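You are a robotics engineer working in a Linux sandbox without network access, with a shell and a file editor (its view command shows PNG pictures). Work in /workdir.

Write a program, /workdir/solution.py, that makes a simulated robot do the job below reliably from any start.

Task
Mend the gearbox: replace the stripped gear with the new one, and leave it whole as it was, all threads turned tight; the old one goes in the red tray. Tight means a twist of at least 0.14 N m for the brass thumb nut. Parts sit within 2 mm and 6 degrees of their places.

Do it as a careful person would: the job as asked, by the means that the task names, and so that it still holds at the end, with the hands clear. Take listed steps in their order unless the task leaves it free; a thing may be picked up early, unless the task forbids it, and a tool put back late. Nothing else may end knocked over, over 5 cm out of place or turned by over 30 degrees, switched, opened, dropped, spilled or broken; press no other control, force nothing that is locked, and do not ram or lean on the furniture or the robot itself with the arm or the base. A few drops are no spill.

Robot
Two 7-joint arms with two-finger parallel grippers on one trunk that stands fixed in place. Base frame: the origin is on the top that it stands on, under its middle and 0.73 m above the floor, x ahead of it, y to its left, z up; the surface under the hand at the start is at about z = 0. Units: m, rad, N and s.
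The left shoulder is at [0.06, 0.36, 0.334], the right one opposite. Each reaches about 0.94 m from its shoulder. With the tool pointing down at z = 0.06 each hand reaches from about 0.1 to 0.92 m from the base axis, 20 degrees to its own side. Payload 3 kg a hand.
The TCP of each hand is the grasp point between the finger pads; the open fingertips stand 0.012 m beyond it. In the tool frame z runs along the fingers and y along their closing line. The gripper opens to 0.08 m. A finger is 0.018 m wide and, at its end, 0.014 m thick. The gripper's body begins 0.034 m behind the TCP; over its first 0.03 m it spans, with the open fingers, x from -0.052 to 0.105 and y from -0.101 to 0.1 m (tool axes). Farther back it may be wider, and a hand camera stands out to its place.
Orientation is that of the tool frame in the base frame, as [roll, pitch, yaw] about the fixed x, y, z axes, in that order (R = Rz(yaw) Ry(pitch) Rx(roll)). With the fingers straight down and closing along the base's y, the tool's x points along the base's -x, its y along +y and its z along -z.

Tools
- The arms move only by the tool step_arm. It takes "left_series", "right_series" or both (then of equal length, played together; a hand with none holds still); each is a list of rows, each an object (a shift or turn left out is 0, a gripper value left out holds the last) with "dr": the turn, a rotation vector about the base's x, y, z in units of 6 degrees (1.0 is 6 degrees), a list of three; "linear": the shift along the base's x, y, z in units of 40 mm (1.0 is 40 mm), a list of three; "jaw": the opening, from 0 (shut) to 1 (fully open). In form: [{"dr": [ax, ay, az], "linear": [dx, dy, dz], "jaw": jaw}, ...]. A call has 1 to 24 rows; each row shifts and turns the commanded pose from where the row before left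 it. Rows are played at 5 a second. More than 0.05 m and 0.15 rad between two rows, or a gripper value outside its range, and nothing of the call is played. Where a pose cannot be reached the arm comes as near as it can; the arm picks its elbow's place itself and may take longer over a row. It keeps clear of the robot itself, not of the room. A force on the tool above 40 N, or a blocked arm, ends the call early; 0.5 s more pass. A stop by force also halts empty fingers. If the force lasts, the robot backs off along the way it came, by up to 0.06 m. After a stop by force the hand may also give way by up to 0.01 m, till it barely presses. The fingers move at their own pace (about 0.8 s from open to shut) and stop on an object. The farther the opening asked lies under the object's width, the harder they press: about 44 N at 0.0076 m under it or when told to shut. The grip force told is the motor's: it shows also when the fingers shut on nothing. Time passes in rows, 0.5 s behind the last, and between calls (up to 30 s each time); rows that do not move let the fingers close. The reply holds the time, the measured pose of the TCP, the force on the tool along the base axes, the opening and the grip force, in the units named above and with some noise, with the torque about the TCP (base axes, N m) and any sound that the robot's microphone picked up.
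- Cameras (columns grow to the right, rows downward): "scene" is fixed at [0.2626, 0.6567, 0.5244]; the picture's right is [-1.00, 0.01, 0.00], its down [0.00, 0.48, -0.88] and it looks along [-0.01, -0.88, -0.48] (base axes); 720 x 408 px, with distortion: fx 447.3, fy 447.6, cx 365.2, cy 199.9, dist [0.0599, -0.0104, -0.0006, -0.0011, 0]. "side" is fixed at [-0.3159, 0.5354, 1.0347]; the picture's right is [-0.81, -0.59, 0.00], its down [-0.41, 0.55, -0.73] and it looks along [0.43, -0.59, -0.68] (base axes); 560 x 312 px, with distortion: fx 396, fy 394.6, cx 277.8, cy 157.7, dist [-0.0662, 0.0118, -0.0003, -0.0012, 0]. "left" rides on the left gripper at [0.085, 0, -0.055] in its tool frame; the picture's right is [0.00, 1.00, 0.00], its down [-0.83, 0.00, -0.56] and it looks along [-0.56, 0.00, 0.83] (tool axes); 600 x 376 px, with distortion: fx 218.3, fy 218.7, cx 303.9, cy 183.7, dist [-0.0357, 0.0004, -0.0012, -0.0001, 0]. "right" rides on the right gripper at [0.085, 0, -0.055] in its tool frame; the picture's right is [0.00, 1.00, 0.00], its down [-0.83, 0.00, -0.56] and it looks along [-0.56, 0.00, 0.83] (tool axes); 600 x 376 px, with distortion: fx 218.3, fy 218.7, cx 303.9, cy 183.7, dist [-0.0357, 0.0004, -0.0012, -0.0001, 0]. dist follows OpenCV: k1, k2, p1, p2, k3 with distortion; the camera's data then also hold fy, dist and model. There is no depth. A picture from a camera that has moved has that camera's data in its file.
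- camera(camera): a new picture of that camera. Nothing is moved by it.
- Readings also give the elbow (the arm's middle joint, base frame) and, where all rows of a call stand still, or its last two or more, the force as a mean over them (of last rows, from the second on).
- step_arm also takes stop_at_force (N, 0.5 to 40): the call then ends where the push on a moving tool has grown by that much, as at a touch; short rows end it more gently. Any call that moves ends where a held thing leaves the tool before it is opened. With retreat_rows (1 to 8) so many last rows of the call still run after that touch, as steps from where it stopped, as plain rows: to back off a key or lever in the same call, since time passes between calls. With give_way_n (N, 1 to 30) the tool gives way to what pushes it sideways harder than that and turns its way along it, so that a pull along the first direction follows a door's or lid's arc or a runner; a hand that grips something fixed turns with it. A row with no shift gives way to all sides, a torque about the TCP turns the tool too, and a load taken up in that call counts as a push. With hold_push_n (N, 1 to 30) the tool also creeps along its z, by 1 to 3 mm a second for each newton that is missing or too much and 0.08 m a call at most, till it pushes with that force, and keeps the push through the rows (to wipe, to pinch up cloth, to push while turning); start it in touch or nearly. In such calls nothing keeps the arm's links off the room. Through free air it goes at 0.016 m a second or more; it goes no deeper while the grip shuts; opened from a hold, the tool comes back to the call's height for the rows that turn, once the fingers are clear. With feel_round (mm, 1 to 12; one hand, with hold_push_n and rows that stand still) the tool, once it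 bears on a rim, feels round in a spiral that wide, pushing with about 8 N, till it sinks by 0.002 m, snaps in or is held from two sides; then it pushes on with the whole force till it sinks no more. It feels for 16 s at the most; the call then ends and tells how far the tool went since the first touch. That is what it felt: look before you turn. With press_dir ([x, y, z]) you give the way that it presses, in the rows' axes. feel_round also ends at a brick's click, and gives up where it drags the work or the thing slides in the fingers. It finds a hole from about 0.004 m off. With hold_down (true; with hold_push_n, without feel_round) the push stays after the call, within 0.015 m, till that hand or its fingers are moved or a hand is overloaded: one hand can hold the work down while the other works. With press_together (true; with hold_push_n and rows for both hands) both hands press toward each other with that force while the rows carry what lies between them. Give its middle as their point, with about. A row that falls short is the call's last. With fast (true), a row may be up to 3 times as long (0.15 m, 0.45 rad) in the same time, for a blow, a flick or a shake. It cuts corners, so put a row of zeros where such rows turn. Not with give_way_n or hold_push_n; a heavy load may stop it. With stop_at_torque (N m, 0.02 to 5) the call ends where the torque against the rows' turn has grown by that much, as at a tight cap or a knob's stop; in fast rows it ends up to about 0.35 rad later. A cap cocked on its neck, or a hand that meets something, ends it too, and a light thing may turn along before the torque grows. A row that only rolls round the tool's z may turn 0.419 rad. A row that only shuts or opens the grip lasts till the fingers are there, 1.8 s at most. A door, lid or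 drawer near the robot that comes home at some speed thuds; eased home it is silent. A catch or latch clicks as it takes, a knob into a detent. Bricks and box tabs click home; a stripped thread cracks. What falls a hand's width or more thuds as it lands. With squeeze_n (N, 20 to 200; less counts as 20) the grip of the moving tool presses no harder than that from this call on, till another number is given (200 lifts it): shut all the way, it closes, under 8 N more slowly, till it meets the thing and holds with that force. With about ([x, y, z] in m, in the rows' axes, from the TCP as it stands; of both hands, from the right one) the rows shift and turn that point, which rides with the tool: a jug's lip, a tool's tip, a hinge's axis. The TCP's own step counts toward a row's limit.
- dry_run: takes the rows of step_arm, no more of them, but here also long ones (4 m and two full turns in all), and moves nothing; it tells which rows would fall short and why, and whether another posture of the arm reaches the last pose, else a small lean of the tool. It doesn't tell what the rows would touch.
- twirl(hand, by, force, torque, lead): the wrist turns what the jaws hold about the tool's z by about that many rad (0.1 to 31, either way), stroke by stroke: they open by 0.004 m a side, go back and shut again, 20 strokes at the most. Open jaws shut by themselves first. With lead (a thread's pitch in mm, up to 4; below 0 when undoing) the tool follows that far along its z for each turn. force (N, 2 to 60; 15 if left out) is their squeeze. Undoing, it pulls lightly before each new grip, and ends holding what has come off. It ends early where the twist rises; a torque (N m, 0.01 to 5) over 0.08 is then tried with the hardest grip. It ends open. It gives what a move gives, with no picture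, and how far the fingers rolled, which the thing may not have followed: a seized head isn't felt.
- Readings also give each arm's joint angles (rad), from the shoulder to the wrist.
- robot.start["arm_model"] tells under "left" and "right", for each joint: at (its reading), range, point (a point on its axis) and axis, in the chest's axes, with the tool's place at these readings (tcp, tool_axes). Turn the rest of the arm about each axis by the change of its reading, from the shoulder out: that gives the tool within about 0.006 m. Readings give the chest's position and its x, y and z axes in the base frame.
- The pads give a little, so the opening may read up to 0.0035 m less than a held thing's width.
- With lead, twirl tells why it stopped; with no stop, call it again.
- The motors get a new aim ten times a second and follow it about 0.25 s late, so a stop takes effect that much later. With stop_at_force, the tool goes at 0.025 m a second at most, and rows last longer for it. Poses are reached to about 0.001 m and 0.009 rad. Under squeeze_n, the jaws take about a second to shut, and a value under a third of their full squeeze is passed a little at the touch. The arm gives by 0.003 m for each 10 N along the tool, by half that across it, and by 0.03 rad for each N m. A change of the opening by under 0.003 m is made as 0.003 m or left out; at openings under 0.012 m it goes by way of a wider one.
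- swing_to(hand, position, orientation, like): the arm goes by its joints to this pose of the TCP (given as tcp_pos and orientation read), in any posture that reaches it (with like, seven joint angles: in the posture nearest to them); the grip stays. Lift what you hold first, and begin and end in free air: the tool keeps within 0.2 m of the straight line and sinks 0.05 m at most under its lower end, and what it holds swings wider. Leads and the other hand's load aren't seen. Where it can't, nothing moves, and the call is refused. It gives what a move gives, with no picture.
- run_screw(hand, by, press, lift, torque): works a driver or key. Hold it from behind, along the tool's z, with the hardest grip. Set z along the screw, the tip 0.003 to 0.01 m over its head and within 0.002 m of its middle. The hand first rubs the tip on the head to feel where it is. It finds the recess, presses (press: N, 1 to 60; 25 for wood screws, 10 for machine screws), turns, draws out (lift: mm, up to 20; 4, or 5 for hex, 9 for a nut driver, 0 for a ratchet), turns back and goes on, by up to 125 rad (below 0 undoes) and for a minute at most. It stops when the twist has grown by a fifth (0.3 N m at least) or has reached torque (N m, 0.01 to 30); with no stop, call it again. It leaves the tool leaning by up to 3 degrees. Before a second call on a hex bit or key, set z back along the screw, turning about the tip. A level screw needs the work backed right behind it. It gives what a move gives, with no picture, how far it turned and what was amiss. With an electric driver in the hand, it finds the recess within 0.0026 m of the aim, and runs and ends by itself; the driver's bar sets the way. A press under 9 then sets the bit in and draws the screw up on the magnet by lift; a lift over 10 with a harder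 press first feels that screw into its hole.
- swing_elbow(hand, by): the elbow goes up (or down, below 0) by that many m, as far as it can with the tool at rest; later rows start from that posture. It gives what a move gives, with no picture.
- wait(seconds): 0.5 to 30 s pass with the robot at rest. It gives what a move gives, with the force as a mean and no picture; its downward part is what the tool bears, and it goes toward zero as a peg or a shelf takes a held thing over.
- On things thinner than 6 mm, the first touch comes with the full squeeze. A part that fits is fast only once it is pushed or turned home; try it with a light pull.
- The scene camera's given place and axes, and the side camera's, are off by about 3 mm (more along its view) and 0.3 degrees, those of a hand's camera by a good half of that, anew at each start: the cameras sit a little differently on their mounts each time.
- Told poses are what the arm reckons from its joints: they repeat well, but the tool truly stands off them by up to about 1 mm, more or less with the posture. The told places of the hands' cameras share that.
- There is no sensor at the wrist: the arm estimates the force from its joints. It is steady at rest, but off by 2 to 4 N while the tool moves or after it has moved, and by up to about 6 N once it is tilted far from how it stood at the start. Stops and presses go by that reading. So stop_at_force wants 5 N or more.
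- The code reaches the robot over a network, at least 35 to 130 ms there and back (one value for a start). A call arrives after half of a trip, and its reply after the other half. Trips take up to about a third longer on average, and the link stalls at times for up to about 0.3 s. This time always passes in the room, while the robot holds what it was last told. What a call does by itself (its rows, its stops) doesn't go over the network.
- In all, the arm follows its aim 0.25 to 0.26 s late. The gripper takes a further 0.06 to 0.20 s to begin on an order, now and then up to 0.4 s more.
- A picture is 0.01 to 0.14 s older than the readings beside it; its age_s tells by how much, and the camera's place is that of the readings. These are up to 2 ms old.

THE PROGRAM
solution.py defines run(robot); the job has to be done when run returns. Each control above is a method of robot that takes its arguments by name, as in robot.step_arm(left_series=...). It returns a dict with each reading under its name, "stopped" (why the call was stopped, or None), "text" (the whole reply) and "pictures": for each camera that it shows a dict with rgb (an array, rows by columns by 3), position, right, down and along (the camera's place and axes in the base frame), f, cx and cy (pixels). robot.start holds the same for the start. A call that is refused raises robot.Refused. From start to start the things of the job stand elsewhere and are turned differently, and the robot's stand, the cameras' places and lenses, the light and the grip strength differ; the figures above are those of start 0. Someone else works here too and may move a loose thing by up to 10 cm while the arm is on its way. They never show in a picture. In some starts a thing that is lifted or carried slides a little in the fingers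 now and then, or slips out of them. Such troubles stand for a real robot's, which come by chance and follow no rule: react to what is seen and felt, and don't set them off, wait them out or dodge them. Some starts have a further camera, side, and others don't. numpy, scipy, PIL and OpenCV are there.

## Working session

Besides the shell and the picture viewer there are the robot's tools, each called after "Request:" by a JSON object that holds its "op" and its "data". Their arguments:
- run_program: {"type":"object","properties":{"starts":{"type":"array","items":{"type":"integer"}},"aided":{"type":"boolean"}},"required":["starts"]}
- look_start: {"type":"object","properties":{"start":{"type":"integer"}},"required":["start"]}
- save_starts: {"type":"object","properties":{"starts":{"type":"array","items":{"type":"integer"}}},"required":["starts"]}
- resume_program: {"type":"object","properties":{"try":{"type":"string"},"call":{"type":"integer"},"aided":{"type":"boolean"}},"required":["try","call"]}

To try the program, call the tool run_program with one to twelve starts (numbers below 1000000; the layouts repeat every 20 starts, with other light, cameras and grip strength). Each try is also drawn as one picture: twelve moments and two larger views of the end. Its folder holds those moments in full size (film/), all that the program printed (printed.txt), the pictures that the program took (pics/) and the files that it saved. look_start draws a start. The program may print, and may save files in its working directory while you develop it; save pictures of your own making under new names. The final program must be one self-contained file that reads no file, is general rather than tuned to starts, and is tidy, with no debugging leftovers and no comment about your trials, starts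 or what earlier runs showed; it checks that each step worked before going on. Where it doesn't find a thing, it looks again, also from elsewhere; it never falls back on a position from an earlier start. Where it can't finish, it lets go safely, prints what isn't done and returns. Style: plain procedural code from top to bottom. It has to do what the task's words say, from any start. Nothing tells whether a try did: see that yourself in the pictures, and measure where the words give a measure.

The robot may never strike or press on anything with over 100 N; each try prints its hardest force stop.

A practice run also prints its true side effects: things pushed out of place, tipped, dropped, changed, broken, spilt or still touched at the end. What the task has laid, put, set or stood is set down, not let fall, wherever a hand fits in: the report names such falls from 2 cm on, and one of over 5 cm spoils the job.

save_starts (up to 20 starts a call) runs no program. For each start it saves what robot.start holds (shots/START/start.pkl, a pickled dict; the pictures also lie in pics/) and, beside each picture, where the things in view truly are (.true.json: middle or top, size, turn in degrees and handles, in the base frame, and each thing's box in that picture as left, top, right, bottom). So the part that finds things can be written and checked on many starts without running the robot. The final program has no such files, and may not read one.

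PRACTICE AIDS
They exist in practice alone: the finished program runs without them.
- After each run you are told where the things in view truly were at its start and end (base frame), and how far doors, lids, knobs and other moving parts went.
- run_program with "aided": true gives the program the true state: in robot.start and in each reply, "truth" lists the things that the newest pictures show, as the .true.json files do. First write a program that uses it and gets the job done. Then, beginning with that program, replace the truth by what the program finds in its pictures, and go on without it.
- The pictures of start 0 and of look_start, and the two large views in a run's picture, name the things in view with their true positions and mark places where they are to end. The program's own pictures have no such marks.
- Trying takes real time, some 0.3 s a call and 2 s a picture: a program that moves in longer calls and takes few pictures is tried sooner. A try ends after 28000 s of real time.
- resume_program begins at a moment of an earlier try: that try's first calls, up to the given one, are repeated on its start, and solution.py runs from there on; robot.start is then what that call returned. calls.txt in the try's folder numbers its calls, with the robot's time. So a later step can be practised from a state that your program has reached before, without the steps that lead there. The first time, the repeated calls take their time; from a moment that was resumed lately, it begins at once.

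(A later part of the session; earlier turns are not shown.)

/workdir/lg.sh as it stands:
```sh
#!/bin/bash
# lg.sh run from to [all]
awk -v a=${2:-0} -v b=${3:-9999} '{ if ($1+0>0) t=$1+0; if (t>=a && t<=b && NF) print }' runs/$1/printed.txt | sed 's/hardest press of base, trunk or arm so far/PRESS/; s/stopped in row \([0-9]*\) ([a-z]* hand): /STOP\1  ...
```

```bash
cd /workdir; W=170 ./lg.sh 050_start60 370 600 | grep "TOSS\|inspect\|look\|recognise.*> 1\.[1-9]\|Setback" | head -40
```

```text
 373.0 .. look 24 <308.1 -268.6 64.2 y-0.044 t0.005v> w 38.0 lid[322, -266, 20] y-32.0 t0
 386.6 .. look 25 <253.1 -105.1 151.1 y-2.378 t0.005v> w 80.2 
 388.1 .. look 26 <253.3 -105.6 150.4 y2.399 t0.002v> w 80.2 
 389.6 .. look 27 <253.9 -104.9 149.9 y0.898 t0.002v> w 80.2 
 391.2 .. look 28 <254.0 -104.8 150.1 y-0.597 t0.003v> w 80.2 
 402.2 . look 29 <252.2 -102.7 131.8 y2.096 t0.003v> w 38.4 old[254, -103, 67] y-90.0 t0
 410.6 look 30 <252.9 -102.9 140.8 y2.097 t0.003v> w 12.5 held old gear <253.3 -103.5 109.8 y0.000 t0.001> old[253, -104, 125] y-82.0 t0
 420.0 TOSSED old gear [0.259 0.03 0.02 ]
 420.0 . inspect old gear [259.2, 29.5, 20.0]
 422.3 .. look 31 <259.3 29.7 164.7 y2.683 t0.005v> w 80.2 old[257, 9, 111] y-51.0 t20
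 423.9 .. look 32 <258.8 29.9 164.3 y-1.997 t0.004v> w 80.2 old[257, 9, 111] y-51.0 t20
 423.9 .. recognise old gear [256.0, 16.0, 104.0] -> (<256.2 14.0 95.4 y-0.025 t0.318> 1.745)
 423.9 . inspect -> True cpu 18.5
Setback: neither hand can get at the old gear.
 453.8 . inspect old gear [256.2, 14.0, 95.4]
 458.7 .. look 33 <254.9 14.4 164.9 y-1.042 t0.005v> w 80.2 old[257, 9, 111] y-51.0 t20
 465.2 .. look 34 <256.7 14.2 165.6 y0.566 t0.002v> w 80.2 old[257, 9, 111] y-51.0 t20
 465.2 .. recognise old gear [256.0, 8.0, 104.0] -> (<255.7 12.2 108.4 y3.135 t0.118v> 1.368)
 465.2 . inspect -> True cpu 13.5
Setback: neither hand can get at the old gear.
 489.3 . inspect old gear [255.7, 12.2, 108.4]
 494.5 .. look 35 <255.0 11.6 165.0 y-1.044 t0.004v> w 80.2 old[257, 9, 111] y-51.0 t20
 501.1 .. look 36 <255.5 12.8 165.2 y0.557 t0.004v> w 80.2 old[257, 9, 111] y-51.0 t20
 501.1 .. recognise old gear [256.0, 8.0, 104.0] -> (<253.2 18.1 100.6 y-1.072 t1.543> 1.267)
 501.1 . inspect -> False cpu 13.3
 516.5 . look 37 <359.4 -40.0 300.4 y-0.006 t0.454v> w 80.2 
 517.8 . look 38 <359.6 -140.5 300.7 y-0.004 t0.452v> w 80.2 
 517.8 . recognise old gear [96.0, -36.0, 32.0] -> (<91.8 -29.9 32.6 y-3.001 t0.184v> 1.408)
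 517.8 . inspect old gear [89.8, -29.9, 21.8]
 545.2 .. look 39 <89.2 -29.9 84.8 y-1.484 t0.002v> w 80.2 
 553.3 .. look 40 <133.8 -24.2 85.6 y0.123 t0.004v> w 80.2 
 553.3 .. recognise old gear [52.0, -28.0, 24.0] -> (<51.4 -28.1 32.5 y3.137 t0.032v> 1.307)
 553.3 . inspect -> True cpu 13.6
Setback: neither hand can get at the old gear.
```

```bash
cd /workdir && cat mk.sh && ls src && ./mk.sh && wc -l solution.py && awk 'length>110' solution.py | head && python -c "import ast;ast.parse(open('solution.py').read())" && grep -n -i -E "debug|trial|start [0-9]|run [0-9]|truth|open\(|pickle|imwrite|\.save" solution.py | head -20
```

```text
#!/bin/bash
cd /workdir; cat src/a_shapes.py src/b_sight.py src/c_motion.py src/d_job.py > solution.py
for f in "$@"; do cat src/$f.py >> solution.py; done
python3 -c "import runpy; runpy.run_path('solution.py')" && wc -l solution.py
a_shapes.py
b_sight.py
c_motion.py
d_job.py
w_block.py
x_toss_old.py
y_toss.py
z_debug.py
1712 solution.py
1712 solution.py
```

```bash
cd /workdir && cp solution.py bak/solution_051.py && sed -n 1,420p solution.py
```

```text
"""Mends the gearbox: knob, nuts and lid come off, the gears are swapped, and all goes back on.

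Things are found by colour and then measured by fitting their outlines to the edges in the pictures
of the hand cameras. Places are 4x4 frames in metres; the sizes of shapes are given in millimetres.
"""
from types import SimpleNamespace

import cv2
import numpy as np
from scipy.ndimage import distance_transform_edt, uniform_filter1d
from scipy.spatial.transform import Rotation

MM = 0.001
UP = np.array([0.0, 0.0, 1.0])
DOWN = np.diag([-1.0, 1.0, -1.0])

# What the program knows as it goes along; filled in by run().
S = SimpleNamespace()


class Setback(Exception):
    """A step did not work out."""


# ---------------------------------------------------------------- frames

def turn(vector):
    return Rotation.from_rotvec(vector).as_matrix()


def frame(at=(0, 0, 0), rotation=np.eye(3)):
    T = np.eye(4)
    T[:3, :3], T[:3, 3] = rotation, at
    return T


def apply(T, points):
    return np.asarray(points) @ T[:3, :3].T + T[:3, 3]


def apply_each(frames, points):
    return np.einsum("nij,pj->npi", frames[:, :3, :3], points) + frames[:, None, :3, 3]


def raised(T, height):
    return frame(height * UP) @ T


def nudged(T, step, axes=np.eye(3)):
    """T shifted by step[:3] and turned about its own origin by step[3:], along the given axes."""
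    return frame(T[:3, 3] + axes @ step[:3], turn(axes @ step[3:]) @ T[:3, :3])


def unit(v):
    return v / np.maximum(np.linalg.norm(v, axis=-1, keepdims=True), 1e-12)


def wrap(angle):
    return (angle + np.pi) % (2 * np.pi) - np.pi


def heading(rotation):
    """The part of a rotation that is about the vertical."""
    _, _, z, w = Rotation.from_matrix(rotation).as_quat()
    return wrap(2 * np.arctan2(z, w))


def tilt_of(T):
    return np.arccos(np.clip(T[2, 2], -1, 1))


def tool_at(at, yaw, lean=0.0):
    """A tool pose with the fingers down; a lean above 0 lifts the camera's side."""
    return frame(at, turn(yaw * UP) @ turn([0, lean, 0]) @ DOWN)


# ---------------------------------------------------------------- shapes

def ring(radius, sides=32, at=(0, 0)):
    angles = np.arange(sides) * 2 * np.pi / sides
    return np.column_stack([np.cos(angles), np.sin(angles)]) * radius + at


def oblong(x0, x1, y0, y1, radius=0):
    if not radius:
        return np.array([[x1, y1], [x0, y1], [x0, y0], [x1, y0]], float)
    centres = oblong(x0 + radius, x1 - radius, y0 + radius, y1 - radius)
    return np.array([centre + radius * np.array([np.cos(a), np.sin(a)])
                     for k, centre in enumerate(centres)
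                     for a in (k + np.linspace(0, 1, 5)) * np.pi / 2])


def lug(centre, degrees, length):
    angles = np.linspace(-np.pi / 2, np.pi / 2, 11)
    points = np.vstack([8 * np.column_stack([np.cos(angles), np.sin(angles)]),
                        [[-length, 8], [-length, -8]]])
    return points @ turn(np.radians(degrees) * UP)[:2, :2].T + centre


def solid(low, z0, z1, high=None, rims=("sharp", "sharp"), sides=True):
    """A convex prism with points along its edges.

    A "sharp" rim shows wherever it faces the camera, a "round" one only as a silhouette, and None
    not at all. An edge point holds its place, its direction, the normals of its two faces, a place
    just outside the solid, and whether it is sharp.
    """
    A = np.column_stack([low, np.full(len(low), z0)]) * MM
    B = np.column_stack([low if high is None else high, np.full(len(low), z1)]) * MM
    A2, B2 = np.roll(A, -1, 0), np.roll(B, -1, 0)
    normals = unit(np.cross(A2 - A, B - A))
    edges = []
    for k, normal in enumerate(normals):
        for a, b, other, style, inward in ((A[k], A2[k], -UP, rims[0], UP),
                                           (B[k], B2[k], UP, rims[1], -UP),
                                           (A[k], B[k], normals[k - 1], sides and "sharp", 0 * UP)):
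            count = max(1, round(np.linalg.norm(b - a) / 0.002)) if style else 0
            for share in np.arange(count) + 0.5:
                p = a + share / count * (b - a)
                edges.append([*p, *unit(b - a), *normal, *other,
                              *(p + 0.0003 * normal + 0.0002 * inward),
                              style == "sharp" and normal @ other < 0.8])
    return SimpleNamespace(normals=np.vstack([normals, UP, -UP]), corners=np.vstack([A, B]),
                           offsets=np.r_[(normals * A).sum(1), z1 * MM, -z0 * MM],
                           edges=np.array(edges).reshape(-1, 16))


def bulk(low, z0, z1, high=None):
    """A solid that only hides things and stands in the way."""
    return solid(low, z0, z1, high, rims=(None, None), sides=False)


def hole(radius, z, at=(0, 0), facing=1):
    """The rim of a hole in a level face."""
    A = np.column_stack([ring(radius, 12, at), np.full(12, z)]) * MM
    B = np.roll(A, -1, 0)
    middle, face = (A + B) / 2, np.tile(facing * UP, (12, 1))
    edges = np.column_stack([middle, unit(B - A), face, face, middle + 0.0002 * face, np.ones(12)])
    return SimpleNamespace(normals=UP[None], corners=A, offsets=np.array([-1.0]), edges=edges)


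def fingers(opening):
    half = opening / MM / 2
    shape = []
    for side in (1, -1):
        tip, low, high = (oblong(-x, x, *sorted((side * (half + a), side * (half + b))))
                          for x, a, b in ((10, -0.5, 16), (12, 8, 42), (10.5, 1, 18)))
        shape += [bulk(tip, -9, 13), bulk(low, -40, -5, high)]
    return shape


# The gearbox's frame lies under its spindle, level with the table, with y toward the motor.
BOARD = 0.009
PLANK = bulk(oblong(-86, 106, -336, 326), 0, 9)
STUDS = ((56, 12), (-36, -40))
CASE = oblong(-20, 36, -36, 26, 5)
LUGS = [lug(STUDS[0], 0, 22), lug(STUDS[1], 201.8, 21.5)]
STAND = ([solid(oblong(-55, 70, -60, 140), 9, 15.7), solid(CASE, 43, 66)]
         + [solid(outline, 58.3, 66) for outline in LUGS]
         + [solid(ring(2.6, 12), 86, 99.4, rims=(None, "round"))]
         + [solid(ring(3, 12, at), 69, 78, rims=(None, "round")) for at in STUDS]
         + [bulk(oblong(-14, 46, 38, 56), 20, 88), bulk(oblong(-30, 62, 56, 140), 20, 100),
            bulk(oblong(4, 28, 60, 140), 100, 112), bulk(oblong(-40, 72, 140, 150), 9, 112),
            bulk(oblong(10, 22, 150, 190), 50, 65)])
LID = ([solid(outline, 0, 3) for outline in [CASE] + LUGS]
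       + [solid(ring(12), 3, 21, rims=(None, "sharp")), hole(2.95, 21)]
       + [hole(3.4, 3, at) for at in STUDS])
NUT = [solid(ring(10.7), 4, 14), solid(ring(7, 24), 0, 3.9, rims=("sharp", None)),
       hole(3, 14), hole(3, 0, facing=-1)]
KNOB = [solid(ring(7.5), 0, 19, rims=("sharp", None)),
        solid(ring(10.5), 20, 24, rims=("round", "round"))]
GEAR = [solid(ring(13.9), 0, 11), solid(ring(6.95, 24), 11, 32, rims=(None, "sharp")),
        hole(2.65, 32), hole(2.65, 0, facing=-1)]

# Colours: the logarithms of red over green and of blue over green, and the spread of each. The old gear
# mirrors what is round it, so a third figure tells how much darker than that it is.
GREEN = ((-0.38, -0.90), (0.15, 0.40))
BRASS = ((0.24, -1.05), (0.15, 0.32))
BEIGE = ((-0.02, -0.13), (0.07, 0.16))
WHITE = ((-0.04, 0.06), (0.09, 0.13))
BROWN = ((0.45, -0.38, -0.50), (0.35, 0.30, 0.32))
BLUE = ((-0.34, 0.38), (0.20, 0.22))
RED = ((1.00, -0.02), (0.35, 0.40))


def part(shape, colour, seat, middle, size, grip, waist, entry, steady, lying):
    """A part's looks and handling, from millimetres and radians.

    seat: its place on the gearbox; middle, size: the centre and radius of its bulk; grip: the height
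    of the TCP over its base in a square grip; waist: the height at which to take it at a slant;
    entry: how far above its seat it meets its pin; steady: the tilt from which it rights itself;
    lying: the tilts at which it comes to rest on its side.
    """
    return SimpleNamespace(shape=shape, colour=colour, seat=frame(np.array(seat) * MM),
                           middle=np.array(middle) * MM, size=size * MM, grip=grip * MM,
                           waist=waist * MM, entry=entry * MM, steady=steady, lying=lying,
                           corners=np.vstack([s.corners for s in shape]))


PARTS = {
    "knob": part(KNOB, GREEN, (0, 0, 91), (0, 0, 14), 11, 18, 19, 10.5, 0.3, [1.45]),
    "first nut": part(NUT, BRASS, (*STUDS[0], 69), (0, 0, 8), 10, 14.5, 13, 9.5, 0.55, [0.82, 1.57]),
    "second nut": part(NUT, BRASS, (*STUDS[1], 69), (0, 0, 8), 10, 14.5, 13, 9.5, 0.55, [0.82, 1.57]),
    "lid": part(LID, BEIGE, (0, 0, 66), (7, -4, 5), 30, 20, 15, 16, 0.6, []),
    "old gear": part(GEAR, BROWN, (0, 0, 51), (0, 0, 11), 14, 31, 24, 50, 0.6, [1.57, 1.89]),
    "new gear": part(GEAR, WHITE, (0, 0, 51), (0, 0, 11), 14, 31, 24, 50, 0.6, [1.57, 1.89]),
}


def underside(name, T):
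    """The height of the lowest point of a part at T."""
    return apply(T, PARTS[name].corners)[:, 2].min()


# ---------------------------------------------------------------- pictures

def look():
    """A picture by the working hand's camera. The hand's body, at its lower edge, counts as white."""
    picture = S.robot.camera(camera=S.hand)["pictures"][S.hand]
    axes = np.column_stack([picture["right"], picture["down"], picture["along"]])
    rgb = picture["rgb"].astype(np.float32)
    soft = cv2.GaussianBlur(rgb, (0, 0), 0.8) + 4
    tint = np.log(soft[..., [0, 2]] / soft[..., [1]])
    third = tint.shape[1] // 3
    S.whites[S.hand].append(np.median(tint[-14:-2, third:-third], axis=(0, 1)))
    tint = tint - np.median(S.whites[S.hand], axis=0)
    shade = np.log(soft[..., 2] / (cv2.medianBlur(rgb[..., 2].astype(np.uint8), 101) + 4.0))
    return SimpleNamespace(
        light=cv2.GaussianBlur((rgb / 255) ** 1.5, (0, 0), 0.6), likeness={},
        tint=np.maximum(np.dstack([tint, shade]), (-1.15, -1.15, -0.5)),
        camera=frame(picture["position"], Rotation.from_matrix(axes).as_matrix()),
        focal=np.array([picture["f"], picture["fy"]]), dist=picture["dist"],
        centre=np.array([picture["cx"], picture["cy"]]),
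        hand=S.hand, tool=measured(), fingers=fingers(opening()))


def eye(view):
    """The camera's frame, corrected for how it sits on its mount."""
    return nudged(view.camera, S.mount[view.hand], view.camera[:3, :3])


def project(view, points):
    q = apply(np.linalg.inv(eye(view)), points)
    depth = np.maximum(q[..., 2], 1e-3)
    x, y = q[..., 0] / depth, q[..., 1] / depth
    k1, k2, p1, p2, k3 = view.dist
    r2 = np.minimum(x * x + y * y, 4.0)
    scale = 1 + r2 * (k1 + r2 * (k2 + r2 * k3))
    return np.stack([x * scale + 2 * p1 * x * y + p2 * (r2 + 2 * x * x),
                     y * scale + 2 * p2 * x * y + p1 * (r2 + 2 * y * y)], -1) * view.focal + view.centre


def in_picture(view, pixels):
    """Whether pixels lie in the picture and above the strip that shows the hand's own body."""
    height, width = view.tint.shape[:2]
    return ((pixels > 5) & (pixels < (width - 6, 0.87 * height))).all(-1)


def hides(body, T, points, origin):
    """Which points a solid at T hides from the origin."""
    inverse = np.linalg.inv(T)
    a = apply(inverse, points) @ body.normals.T - body.offsets
    b = body.normals @ apply(inverse, origin) - body.offsets
    share = a / np.where(a == b, 1, a - b)
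    enter = np.where((a > 0) & (b <= 0), share, 0).max(1)
    leave = np.where((a <= 0) & (b > 0), share, 1).min(1)
    return ~((a > 0) & (b > 0)).any(1) & (enter < leave)


# ---------------------------------------------------------------- fitting outlines

def outline(view, pieces, blockers):
    """The points of the pieces' edges that show in a view, and their normals in the picture.

    A piece is a pair of a shape and its frame. Blockers are pieces that only hide.
    """
    origin = eye(view)[:3, 3]
    bodies = [(body, T) for shape, T in pieces for body in shape]
    found = []
    for owner, (body, T) in enumerate(bodies):
        sight = apply(np.linalg.inv(T), origin) - body.edges[:, :3]
        first, second = ((sight * body.edges[:, k:k + 3]).sum(1) > 0 for k in (6, 9))
        edges = body.edges[(first != second) | (first & (body.edges[:, 15] > 0))]
        found.append(np.column_stack([apply(T, edges[:, :3]), edges[:, 3:6] @ T[:3, :3].T,
                                      apply(T, edges[:, 12:15]), np.full(len(edges), owner)]))
    found = np.vstack(found)
    found = found[in_picture(view, project(view, found[:, :3]))]
    bodies += [(body, T) for shape, T in [*blockers, (view.fingers, view.tool)] for body in shape]
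    for owner, (body, T) in enumerate(bodies):
        found = found[~hides(body, T, found[:, 6:9], origin) | (found[:, 9] == owner)]
    points = found[:, :3]
    along = unit(project(view, points + 1e-4 * found[:, 3:6]) - project(view, points))
    return points, np.column_stack([-along[:, 1], along[:, 0]])


def contrast(change):
    red, green, blue = np.moveaxis(change, -1, 0)
    return np.sqrt(change.mean(-1) ** 2 + 4 * (red - green) ** 2 + 2.25 * (blue - green) ** 2) / 1.5


def nearest_edges(view, pixels, normals, reach):
    """For each pixel, how far along its normal the likeliest edge lies, and how clear that is."""
    steps = np.arange(-reach - 3, reach + 3.01, 0.5)
    profile = 0
    for aside in (-1, 0, 1):
        starts = pixels + aside * normals[:, ::-1] * (1, -1)
        at = (starts[:, None] + steps[:, None] * normals[:, None]).astype(np.float32)
        profile = profile + cv2.remap(view.light, at[..., 0], at[..., 1], cv2.INTER_CUBIC,
                                      borderMode=cv2.BORDER_REPLICATE) / 3
    level = uniform_filter1d(profile, 15, axis=1, mode="nearest")[:, 1:-1] + 0.01
    change, steps, each = profile[:, 2:] - profile[:, :-2], steps[1:-1], np.arange(len(pixels))
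    size = contrast(change / level)
    inner = size[:, 4:-4]
    peak = (inner >= size[:, 3:-5]) & (inner > size[:, 5:-3])
    k = np.argmax(peak * np.sqrt(inner) * np.exp(-0.85 * (steps[4:-4] / reach) ** 2), 1) + 4
    found = peak[each, k - 4]
    size = contrast(change / level[each, k][:, None])
    k += np.argmax([size[each, k + j] for j in range(-2, 3)], 0) - 2
    before, top, after = size[each, k - 1], size[each, k], size[each, k + 1]
    fine = np.clip(0.25 * (before - after) / np.minimum(before - 2 * top + after, -1e-9), -0.5, 0.5)
    return found * (steps[k] + fine), found * np.clip((top - 0.02) / 0.08, 0, 1)


def locate(views, pieces, T, spread, blockers=(), axes=np.eye(3), reaches=(6, 4, 3, 2, 2),
           calibrate=False):
    """Fits pieces that ride on the frame T to the edges in the views.

    spread tells how far T may be off, in shift and turn along the axes. With calibrate the camera's
    seat on the hand is fitted too. Returns the better T and the share of the outline that was found.
    """
    hand = views[0].hand
    spread = np.maximum([*spread, *([0.002] * 3 + [0.004] * 3 if calibrate else [])], 1e-7)
    x = np.zeros(len(spread))

    def place(x):
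        if calibrate:
            S.mount[hand] = x[6:]
        return nudged(T, x[:6], axes)

    def misses(x):
        now = place(x)
        return np.concatenate([(project(view, apply(now, points)) * normals).sum(1) - target
                               for view, points, normals, target in seen])

    for reach in reaches:
        now, seen, trust = place(x), [], []
        for view in views:
            points, normals = outline(view, [(shape, now @ at) for shape, at in pieces], blockers)
            if len(points):
                pixels = project(view, points)
                offsets, clarity = nearest_edges(view, pixels, normals, reach)
                seen.append((view, apply(np.linalg.inv(now), points), normals,
                             (pixels * normals).sum(1) + offsets))
                trust += list(clarity)
        if len(trust) < 12:
            return T, 0.0
        miss, step = misses(x), 0 * x
        slopes = np.column_stack([(misses(x + 1e-6 * e) - miss) / 1e-6 for e in np.eye(len(x))])
        for power in (1, 1, 2, 2, 2, 2):
            weighted = slopes.T * (trust / (1 + (4 * (miss + slopes @ step) / reach) ** 2) ** power)
            step = np.linalg.solve(weighted @ slopes + np.diag(spread ** -2),
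                                   -weighted @ miss - x / spread ** 2)
        x = x + step
    return place(x), np.mean(trust * (np.abs(miss + slopes @ step) < 0.8))


def gearbox(but=None):
    """The pieces of the gearbox as it now stands, in its own frame."""
    return [(STAND, frame())] + [(PARTS[name].shape, raised(PARTS[name].seat, height))
                                 for name, height in S.fitted.items() if name != but]


def surroundings(but=None):
    """The pieces of all that is known to stand about."""
    return ([(shape, S.box @ at) for shape, at in gearbox(but)]
            + [(PARTS[name].shape, T) for name, T in S.loose.items() if name != but])


def in_hand(view):
    return [(PARTS[S.held].shape, view.tool @ S.grip)] if S.held else []


def locate_part(views, name, T, spread, **options):
    blockers = surroundings(name) + (in_hand(views[0]) if name != S.held else [])
    return locate(views, [(PARTS[name].shape, frame())], T, spread, blockers, **options)


# ---------------------------------------------------------------- finding by colour

# A map of the table as seen from above.
CELL = 0.002
MAP = np.stack(np.meshgrid(np.arange(0.0, 0.66, CELL), np.arange(-0.7, 0.7, CELL), indexing="ij"), -1)


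def likeness(view, colour):
    if colour not in view.likeness:
        distance = (((view.tint[..., :len(colour[0])] - colour[0]) / colour[1]) ** 2).sum(-1)
        view.likeness[colour] = np.exp(-0.5 * distance).astype(np.float32)
    return view.likeness[colour]


def within(points, x0, x1, y0, y1):
    return ((points > (x0 * MM, y0 * MM)) & (points < (x1 * MM, y1 * MM))).all(-1)


def plate_pattern(points):
    """Where the stand's plate shows, and where it must not."""
    plate = within(points, -55, 70, -60, 140)
    covered = within(points, -22, 38, -38, 140) | within(points, -30, 62, 45, 140)
    return plate & ~covered, covered | (within(points, -70, 85, -75, 130) & ~plate)


def tray_pattern(points):
    tray = within(points, -60, 60, -50, 50)
    return tray, within(points, -80, 80, -70, 70) & ~tray


def find_pattern(views, colour, height, pattern):
    """The likeliest places of a level pattern of one colour: (score, frame), best first."""
    points = np.dstack([MAP, np.full(MAP.shape[:2], height)])
    total, count = 0, 0
```

```bash
cd /workdir && sed -n 420,860p solution.py
```

```text
    total, count = 0, 0
    for view in views:
        pixels = project(view, points).astype(np.float32)
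        shown = in_picture(view, pixels)
        total = total + shown * cv2.remap(likeness(view, colour), pixels, None, cv2.INTER_LINEAR)
        count = count + shown
    plan = (total / np.maximum(count, 1)).astype(np.float32)
    grid = (np.moveaxis(np.mgrid[-85:86, -85:86], 0, -1)) * CELL
    rotations = [turn(yaw * UP) for yaw in np.radians(np.arange(0, 360, 6))]
    scores = []
    for rotation in rotations:
        inside, outside = pattern(grid @ rotation[:2, :2])
        kernel = (inside / inside.sum() - outside / outside.sum()).astype(np.float32)
        scores.append(cv2.filter2D(plan, -1, kernel, borderType=cv2.BORDER_CONSTANT))
    score, which, places = np.max(scores, 0), np.argmax(scores, 0), []
    for _ in range(12):
        best = np.unravel_index(score.argmax(), score.shape)
        places.append((score[best], frame([*MAP[best], 0], rotations[which[best]])))
        score[np.linalg.norm(MAP - MAP[best], axis=-1) < 0.035] = 0
    return places


def on_twin(name, points):
    """Which points lie on another part of the same colour, whose place is known."""
    known = {**S.loose, **{other: seat_of(other) for other in S.fitted}}
    taken = np.zeros(points.shape[:-1], bool)
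    for other, T in known.items():
        if other != name and PARTS[other].colour == PARTS[name].colour:
            taken |= np.linalg.norm(points - apply(T, PARTS[other].middle), axis=-1) < 0.016
    return taken


def blobs(views, name, around=None):
    """Places where at least two views show a patch of the part's colour and size, best first."""
    part = PARTS[name]
    places = MAP[::2, ::2].reshape(-1, 2)
    if around is not None:
        places = places[np.linalg.norm(places - around[:2], axis=1) < 0.11]
    points = np.vstack([np.column_stack([places, np.full(len(places), z)])
                        for z in np.arange(0.008, 0.125, 0.008)])
    scores = []
    for view in views:
        sums = cv2.integral(likeness(view, part.colour))
        pixels = project(view, points)
        radius = part.size * view.focal[0] / np.linalg.norm(points - view.camera[:3, 3], axis=1)
        patches = []
        for share in (0.7, 1.4, 2.2):
            (x0, y0), (x1, y1) = (np.clip(np.round(pixels + 0.5 + side * share * radius[:, None]), 0,
                                          view.tint.shape[1::-1]).astype(int).T for side in (-1, 1))
            patches.append((sums[y1, x1] + sums[y0, x0] - sums[y0, x1] - sums[y1, x0],
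                            (x1 - x0) * (y1 - y0)))
        (core, core_area), (near, near_area), (wide, wide_area) = patches
        score = core / np.maximum(core_area, 1) - 1.5 * (wide - near) / np.maximum(wide_area - near_area, 1)
        scores.append(score * in_picture(view, pixels))
    score = np.sort(scores, 0)[-2:].mean(0) + np.sort(scores, 0)[-2]
    score *= np.where(points[:, 0] < S.back, 1, 0.5) * np.where(points[:, 2] < 0.036, 1, 0.7)
    score[on_twin(name, points)] = 0
    found = []
    while len(found) < 5 and score.max() > 0.3:
        found.append(points[score.argmax()])
        score[np.linalg.norm(points[:, :2] - found[-1][:2], axis=1) < 2 * part.size] = 0
    return found


def silhouette(view, name, T):
    """The pixels that a part at T covers, and those in a band round it."""
    mask = np.zeros(view.tint.shape[:2], np.uint8)
    for body in PARTS[name].shape:
        pixels = np.clip(project(view, apply(T, body.corners)), -1000, 2000)
        cv2.fillConvexPoly(mask, cv2.convexHull((16 * pixels).astype(np.int32)), 1, shift=4)
    return mask, cv2.dilate(mask, np.ones((13, 13), np.uint8)) - mask


def coverage(views, name, T):
    """How well the part's colour fills its silhouette at T, and only that."""
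    shares = []
    for view in views:
        like, (mask, band) = likeness(view, PARTS[name].colour), silhouette(view, name, T)
        if mask.any() and band.any():
            inside, outside = like[mask > 0], like[band > 0]
            low = np.median(outside)
            inside, outside = (np.clip((each - low) / max(np.median(inside) - low, 0.4), 0, 1)
                               for each in (inside, outside))
            shares.append(inside.sum() / (len(inside) + outside.sum()))
    return sum(shares) / len(views)


def align(views, name, T):
    """Shifts T to where the part's silhouette best stands out in its colour. Returns it and a score."""
    shifts = np.mgrid[-8:9, -8:9, -8:9].reshape(3, -1).T * 0.002
    middle, score = apply(T, PARTS[name].middle), np.zeros(len(shifts))
    for view in views:
        mask, band = silhouette(view, name, T)
        if mask.any() and band.any():
            x, y, width, height = cv2.boundingRect(mask + band)
            kernel = (mask / mask.sum() - band / band.sum())[y:y + height, x:x + width]
            response = cv2.filter2D(likeness(view, PARTS[name].colour), -1, kernel, anchor=(0, 0))
            pixels = project(view, middle + shifts) - project(view, middle) + (x, y)
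            score += cv2.remap(response, pixels[None].astype(np.float32), None, cv2.INTER_LINEAR)[0]
    return frame(shifts[score.argmax()]) @ T, score.max()


def best_first(fits):
    return sorted(fits, key=lambda fit: -fit[1])


def height_on_pin(name, T):
    """How far above its seat a part at T is, or None if it is not on its pin."""
    x, y, z = apply(np.linalg.inv(seat_of(name)), T[:3, 3])
    return z if np.hypot(x, y) < 0.0025 and -0.008 < z < PARTS[name].entry and tilt_of(T) < 0.12 else None


def leanings(heights, centre, size):
    """How a part is turned if it rests half on a step near it, such as the edge of the stand's plate."""
    around = ring(2 * size, 24)
    levels = np.minimum(on_map(heights, centre[:2] + around), 0.017)
    axis = unit(np.cross([*(levels @ around), 0], UP))
    return [turn(angle * axis) for angle in (0.3, 0.5)] if np.ptp(levels) > 0.004 else []


def judge(views, name, T, heights):
    """Fits a part to the views from a guess. Returns its pose, and a merit for outline, colour and support.

    Colour is a poor guide to the old gear, so its outline counts for more.
    """
    T, quality = locate_part(views, name, T, [0.003] * 3 + [0.06, 0.06, 0.1], reaches=(5, 4, 3, 3, 2, 2))
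    corners, height = apply(T, PARTS[name].corners), height_on_pin(name, T)
    if height is None:
        gap = (corners[:, 2] - on_map(heights, corners)).min()
        doubt = min(50 * abs(gap), 0.15 if gap > 0 else 0.25)
    else:
        doubt = 0.5 * (height < -0.0018)
    quality *= 1.4 if name == "old gear" else 1
    return T, quality + coverage(views, name, T) + 0.1 * (abs(T[2, 2]) > 0.98) - doubt


def recognise(views, name, centre):
    """Tries every way in which a part can lie about a centre. Returns the best pose and its merit.

    A middling fit may have caught on the wrong edges, so it is jolted for as long as that helps.
    """
    part, heights = PARTS[name], height_map()
    yaws = [turn(yaw * UP) for yaw in np.radians(np.arange(0, 360, 12))]
    if name == "lid":
        kinds = [yaws]
    else:
        ends = [np.eye(3), turn([np.pi, 0, 0])]
        kinds = ([[end] for end in ends] + [yaws @ turn([0, tilt, 0]) for tilt in part.lying]
                 + [[lean @ end] for lean in leanings(heights, centre, part.size) for end in ends])
    guesses = []
    for kind in kinds:
        aligned = best_first(align(views, name, frame(centre - way @ part.middle, way)) for way in kind)
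        guesses += [T for T, _ in aligned[:5]]
    for T in guesses[:2]:
        corners = apply(T, part.corners)
        guesses.append(raised(T, -(corners[:, 2] - on_map(heights, corners)).min()))
    if np.linalg.norm(centre[:2] - seat_of(name)[:2, 3]) < 2 * part.size:
        guesses += [raised(seat_of(name), height) for height in np.arange(0, part.entry, 0.004)]
    best, before = best_first(judge(views, name, T, heights) for T in guesses)[0], 0.8
    while before + 0.03 < best[1] < 1.6:
        T, before = best
        jolts = [side * step for step in np.diag([0.005] * 3 + [0.15] * 3) for side in (1, -1)]
        best = best_first([best] + [judge(views, name, nudged(T, jolt), heights) for jolt in jolts])[0]
    return best


def sightings(views, name, around=None):
    """The poses in which the views may show a part, and their merits, best first."""
    centres, on_pin = blobs(views, name, around), apply(seat_of(name), PARTS[name].middle)
    if around is not None and np.linalg.norm((around - on_pin)[:2]) < 0.02:
        centres.append(on_pin)
    fits = [recognise(views, name, centre) for centre in centres]
    return best_first(fit for fit in fits if not on_twin(name, apply(fit[0], PARTS[name].middle)))


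def seat_of(name):
    return S.box @ PARTS[name].seat


# ---------------------------------------------------------------- moving

SIDE = {"left": 1, "right": -1}
SHOULDER = {hand: np.array([0.06, 0.36 * side]) for hand, side in SIDE.items()}
WRIST_RANGE = 2.7       # how far the hand may be turned from the middle of the wrist's range
NEAR = 0.31             # with its wrist nearer to its shoulder, an arm swings the elbow far out
FAR = 0.81              # with its wrist farther from its shoulder, an arm is stretched
PEDESTAL = 0.095        # how far a hand keeps from the axis on which an arm stands
SKYLINE = 0.135         # whatever is carried stays above this
CENTRE = np.array([0.32, 0.0])      # a place that both arms reach at ease
GAPE = 0.038            # the opening with which the jaws come down round a part


def measured():
    rotation = Rotation.from_euler("xyz", S.reading[S.hand + "_orientation"]).as_matrix()
    return frame(S.reading[S.hand + "_tcp_pos"], rotation)


def opening():
    return S.reading[S.hand + "_gripper_width"]


def squeezing():
    return S.reading[S.hand + "_finger_force"] > 5


def twist():
    return S.reading[S.hand + "_moment"][2]


def bearing(at):
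    away = at[..., :2] - SHOULDER[S.hand]
    return np.arctan2(away[..., 1], away[..., 0])


def reach_to(at, hand):
    return np.linalg.norm(at[..., :2] - SHOULDER[hand], axis=-1)


def middle_yaw(at):
    """The yaw of the hand that puts the wrist in the middle of its range."""
    return bearing(at) - SIDE[S.hand] * np.pi / 4


def yaw_of(T):
    middle = middle_yaw(T[:3, 3])
    return middle + wrap(heading(T[:3, :3] @ DOWN) - middle)


def row(shift=(0, 0, 0), rotation=(0, 0, 0)):
    return {"linear": [float(v / 0.04) for v in shift],
            "dr": [float(v / np.radians(6)) for v in rotation]}


def jaw_row(width):
    return {**row(), "jaw": float(width / 0.08)}


def rows_between(A, B, step=0.045, angle=0.14):
    """Rows from one tool pose to another, turning the way that the wrist allows."""
    yaws = np.array([yaw_of(A), yaw_of(B)])
    tilts = np.array([Rotation.from_matrix(turn(-yaw * UP) @ T[:3, :3] @ DOWN).as_rotvec()
                      for yaw, T in zip(yaws, (A, B))])
    shift, tilting = B[:3, 3] - A[:3, 3], np.linalg.norm(tilts[1] - tilts[0])
    if np.linalg.norm(shift) < 0.0015 and np.abs(tilts).max() < 1e-4:
        angle = max(angle, 0.415)
    count = int(max(np.linalg.norm(shift) / step, (abs(yaws[1] - yaws[0]) + tilting) / angle)) + 1
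    rotations = [turn((1 - s, s) @ yaws * UP) @ turn((1 - s, s) @ tilts)
                 for s in np.linspace(0, 1, count + 1)]
    return [row(shift / count, Rotation.from_matrix(b @ a.T).as_rotvec())
            for a, b in zip(rotations, rotations[1:])]


def check_grip():
    """Raises a setback if the held part is no longer between the fingers. Slack jaws are shut first."""
    if S.held and not squeezing():
        S.reading = S.robot.step_arm(**{S.hand + "_series": [jaw_row(0)] + [row()] * 5})
    if S.held and (opening() < 0.008 or not squeezing()):
        name, S.held = S.held, None
        S.hints[name] = [np.r_[measured()[:2, 3], 0.02]]
        raise Setback(f"the {name} slipped out of the fingers")


def play(rows, **options):
    """Plays rows with the working hand. Returns whether a touch stopped them."""
    for first in range(0, len(rows), 24):
        series = rows[first:first + 24]
        S.reading = S.robot.step_arm(**{S.hand + "_series": series}, **options)
        for each in series:
            step = np.r_[np.multiply(each["linear"], 0.04), np.multiply(each["dr"], np.radians(6))]
            S.aim[S.hand] = nudged(S.aim[S.hand], step)
        stopped, S.cramped = S.reading["stopped"], "out of reach" in S.reading["text"]
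        S.snapped |= "heard: snap" in S.reading["text"]
        if stopped or S.cramped:
            S.aim[S.hand] = measured()
        check_grip()
        if S.cramped:
            raise Setback("the arm cannot follow")
        if stopped:
            return True
    return False


def shift(by, **options):
    return play([row(by)], **options)


def glide(goal, step=0.045, **options):
    return play(rows_between(S.aim[S.hand], goal, step), **options)


def set_jaws(width, **options):
    """Opens or shuts the jaws. A stop by force halts them, so the order is then given again."""
    if all(play([jaw_row(width)], **options) for _ in range(3)):
        raise Setback("the jaws are blocked")


def hand_points(half):
    """Points on the outside of the hand, in the tool's frame: fingers, body, camera and wrist."""
    blocks = [(0.010, -0.010, half, half + 0.015, 0.0125), (0.011, -0.011, half, half + 0.020, -0.008),
              (0.012, -0.012, half, half + 0.032, -0.020), (0.036, -0.036, 0, 0.103, -0.030),
              (0.036, -0.036, 0, 0.103, -0.100), (0.107, -0.054, 0, 0.032, -0.031),
              (0.107, -0.054, 0, 0.045, -0.090), (0.065, -0.065, 0, 0.065, -0.140)]
    return np.array([(x, side * y, z) for x0, x1, y0, y1, z in blocks for side in (1, -1)
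                     for x in np.linspace(x0, x1, int(abs(x1 - x0) / 0.012) + 2)
                     for y in np.linspace(y0, y1, int((y1 - y0) / 0.012) + 2)])


HAND = hand_points(GAPE / 2)


def hand_and_load():
    return np.vstack([HAND, apply(S.grip, PARTS[S.held].corners)]) if S.held else HAND


def safe_height(*poses):
    """The height of the TCP at which the hand and its load, turned as in these poses, clear everything."""
    return SKYLINE - min((hand_and_load() @ T[2, :3]).min() for T in poses)


def waypoints(start, goal):
    """The way from one pose to another, over everything that stands on the table."""
    safe = safe_height(start, goal)
    return [start, raised(start, max(0, safe - start[2, 3])), raised(goal, max(0, safe - goal[2, 3])), goal]


def trust_reading():
    """In free air: keeps the reckoned aim from drifting away from where the hand is."""
    at = measured()[:3, 3]
    S.aim[S.hand] = frame(at + np.clip(S.aim[S.hand][:3, 3] - at, -0.0004, 0.0004), S.aim[S.hand][:3, :3])


def swing(goal):
    """Goes by the joints to a pose in free air, so that the elbow ends on top. Returns whether it could."""
    angles, side, toward = S.reading[S.hand + "_joint angles"], SIDE[S.hand], bearing(goal[:3, 3])
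    like = [-side * toward, angles[1], 0, angles[3], 0, angles[5], side * (yaw_of(goal) - toward)]
    try:
        S.reading = S.robot.swing_to(hand=S.hand, position=goal[:3, 3].tolist(), like=list(map(float, like)),
                                     orientation=Rotation.from_matrix(goal[:3, :3]).as_euler("xyz").tolist())
    except S.robot.Refused:
        return False
    S.aim[S.hand] = measured() if S.reading["stopped"] else goal
    check_grip()
    return not S.reading["stopped"]


def climb():
    """Rises well above all that stands on the table; a cramped arm also makes for the middle."""
    aim = S.aim[S.hand]
    rise = max(0, safe_height(aim) + 0.03 - aim[2, 3])
    inward = S.cramped * (0.02 if rise > 0.03 else 0.06) * unit(CENTRE - aim[:2, 3])
    top = frame([*inward, rise]) @ aim
    if glide(top):
        raise Setback("the hand met something on its way up")
    return top


def straighten():
    """If the arm is cramped or its elbow has wandered to one side, swings the elbow back to the top."""
    if S.cramped or abs(S.reading[S.hand + "_joint angles"][2]) > 0.5:
        top = climb()
        central = np.r_[CENTRE, max(top[2, 3], 0.2)]
        for goal in (tool_at(top[:3, 3], yaw_of(top)), tool_at(central, middle_yaw(central))):
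            if glide(goal) or swing(goal):
                return


def travel(goal):
    """Takes the hand through free air to a pose, and feels its way on the last stretch down."""
    for _ in range(3):
        apart = np.abs(S.aim[S.hand] - goal)
        if apart[:2, 3].max() > 0.008 or apart[:3, :3].max() > 0.1:
            straighten()
            way = waypoints(S.aim[S.hand], goal)[:-1]
            legs = [rows_between(A, B) for A, B in zip(way, way[1:]) if not np.allclose(A, B, atol=1e-5)]
            if play([each for leg in legs for each in [row()] + leg][1:]):
                break
        if S.aim[S.hand][2, 3] > goal[2, 3] + 0.003:
            if glide(goal, 0.02, stop_at_force=15):
                glide(raised(S.aim[S.hand], 0.03), 0.02)
                break
        elif not np.allclose(S.aim[S.hand], goal, atol=1e-5):
            glide(goal)
        miss = np.abs(measured() - goal)
        if miss[:3, 3].max() < 0.003 and miss.max() < 0.03:
            trust_reading()
            return
        S.aim[S.hand] = measured()
    raise Setback("the hand did not get where it was sent")


def in_reach(goal):
    """Whether the hand could travel to a pose and its arm follow."""
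    way = waypoints(S.aim[S.hand], goal)
    rows = [each for A, B in zip(way, way[1:]) for each in rows_between(A, B, 0.2, 0.6)]
    try:
        return "fall short" not in S.robot.dry_run(**{S.hand + "_series": rows[:24]})["text"]
    except S.robot.Refused:
        return False


def settle(goal):
    """Works off what friction leaves of a move."""
    for _ in range(4):
        miss = goal[:3, 3] - measured()[:3, 3]
        if np.linalg.norm(miss[:2]) < 0.0007 and abs(miss[2]) < 0.0008:
            break
        shift(0.6 * miss)
    trust_reading()


def rest():
    """Takes the working hand over to its own side, and up out of the other one's way."""
    (x, y, z), side = climb()[:3, 3], SIDE[S.hand]
    glide(raised(S.aim[S.hand], max(0, 0.22 - z)))
    for at in ([max(x, 0.36), side * max(side * y, 0.1), max(z, 0.33)], [0.5, 0.36 * side, 0.56]):
        if not swing(tool_at(at, 0)):
            travel(tool_at(at, 0))


# ---------------------------------------------------------------- finding room

def height_map(but=None, reserved=()):
    """How high things stand on each cell of the map."""
    heights = np.zeros(MAP.shape[:2], np.float32)
    bodies = [apply(T, body.corners) for shape, T in [([PLANK], S.board), *surroundings(but), *reserved]
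              for body in shape]
    if S.tray is not None:
        bodies += [apply(S.tray, bulk(oblong(*wall), 9, 32).corners) for wall in
                   ((-61, -56, -51, 51), (56, 61, -51, 51), (-61, 61, -51, -46), (-61, 61, 46, 51))]
    for corners in sorted(bodies, key=lambda corners: corners[:, 2].max()):
        cells = np.round((corners[:, :2] - MAP[0, 0]) / CELL).astype(np.int32)
        cv2.fillConvexPoly(heights, cv2.convexHull(cells[:, ::-1].copy()), float(corners[:, 2].max()))
    return heights


def on_map(values, points):
    cells = np.round((points[..., :2] - MAP[0, 0]) / CELL).astype(int)
    return values[np.clip(cells[..., 0], 0, len(values) - 1), np.clip(cells[..., 1], 0, values.shape[1] - 1)]


def roominess(heights, poses, outside=HAND):
```

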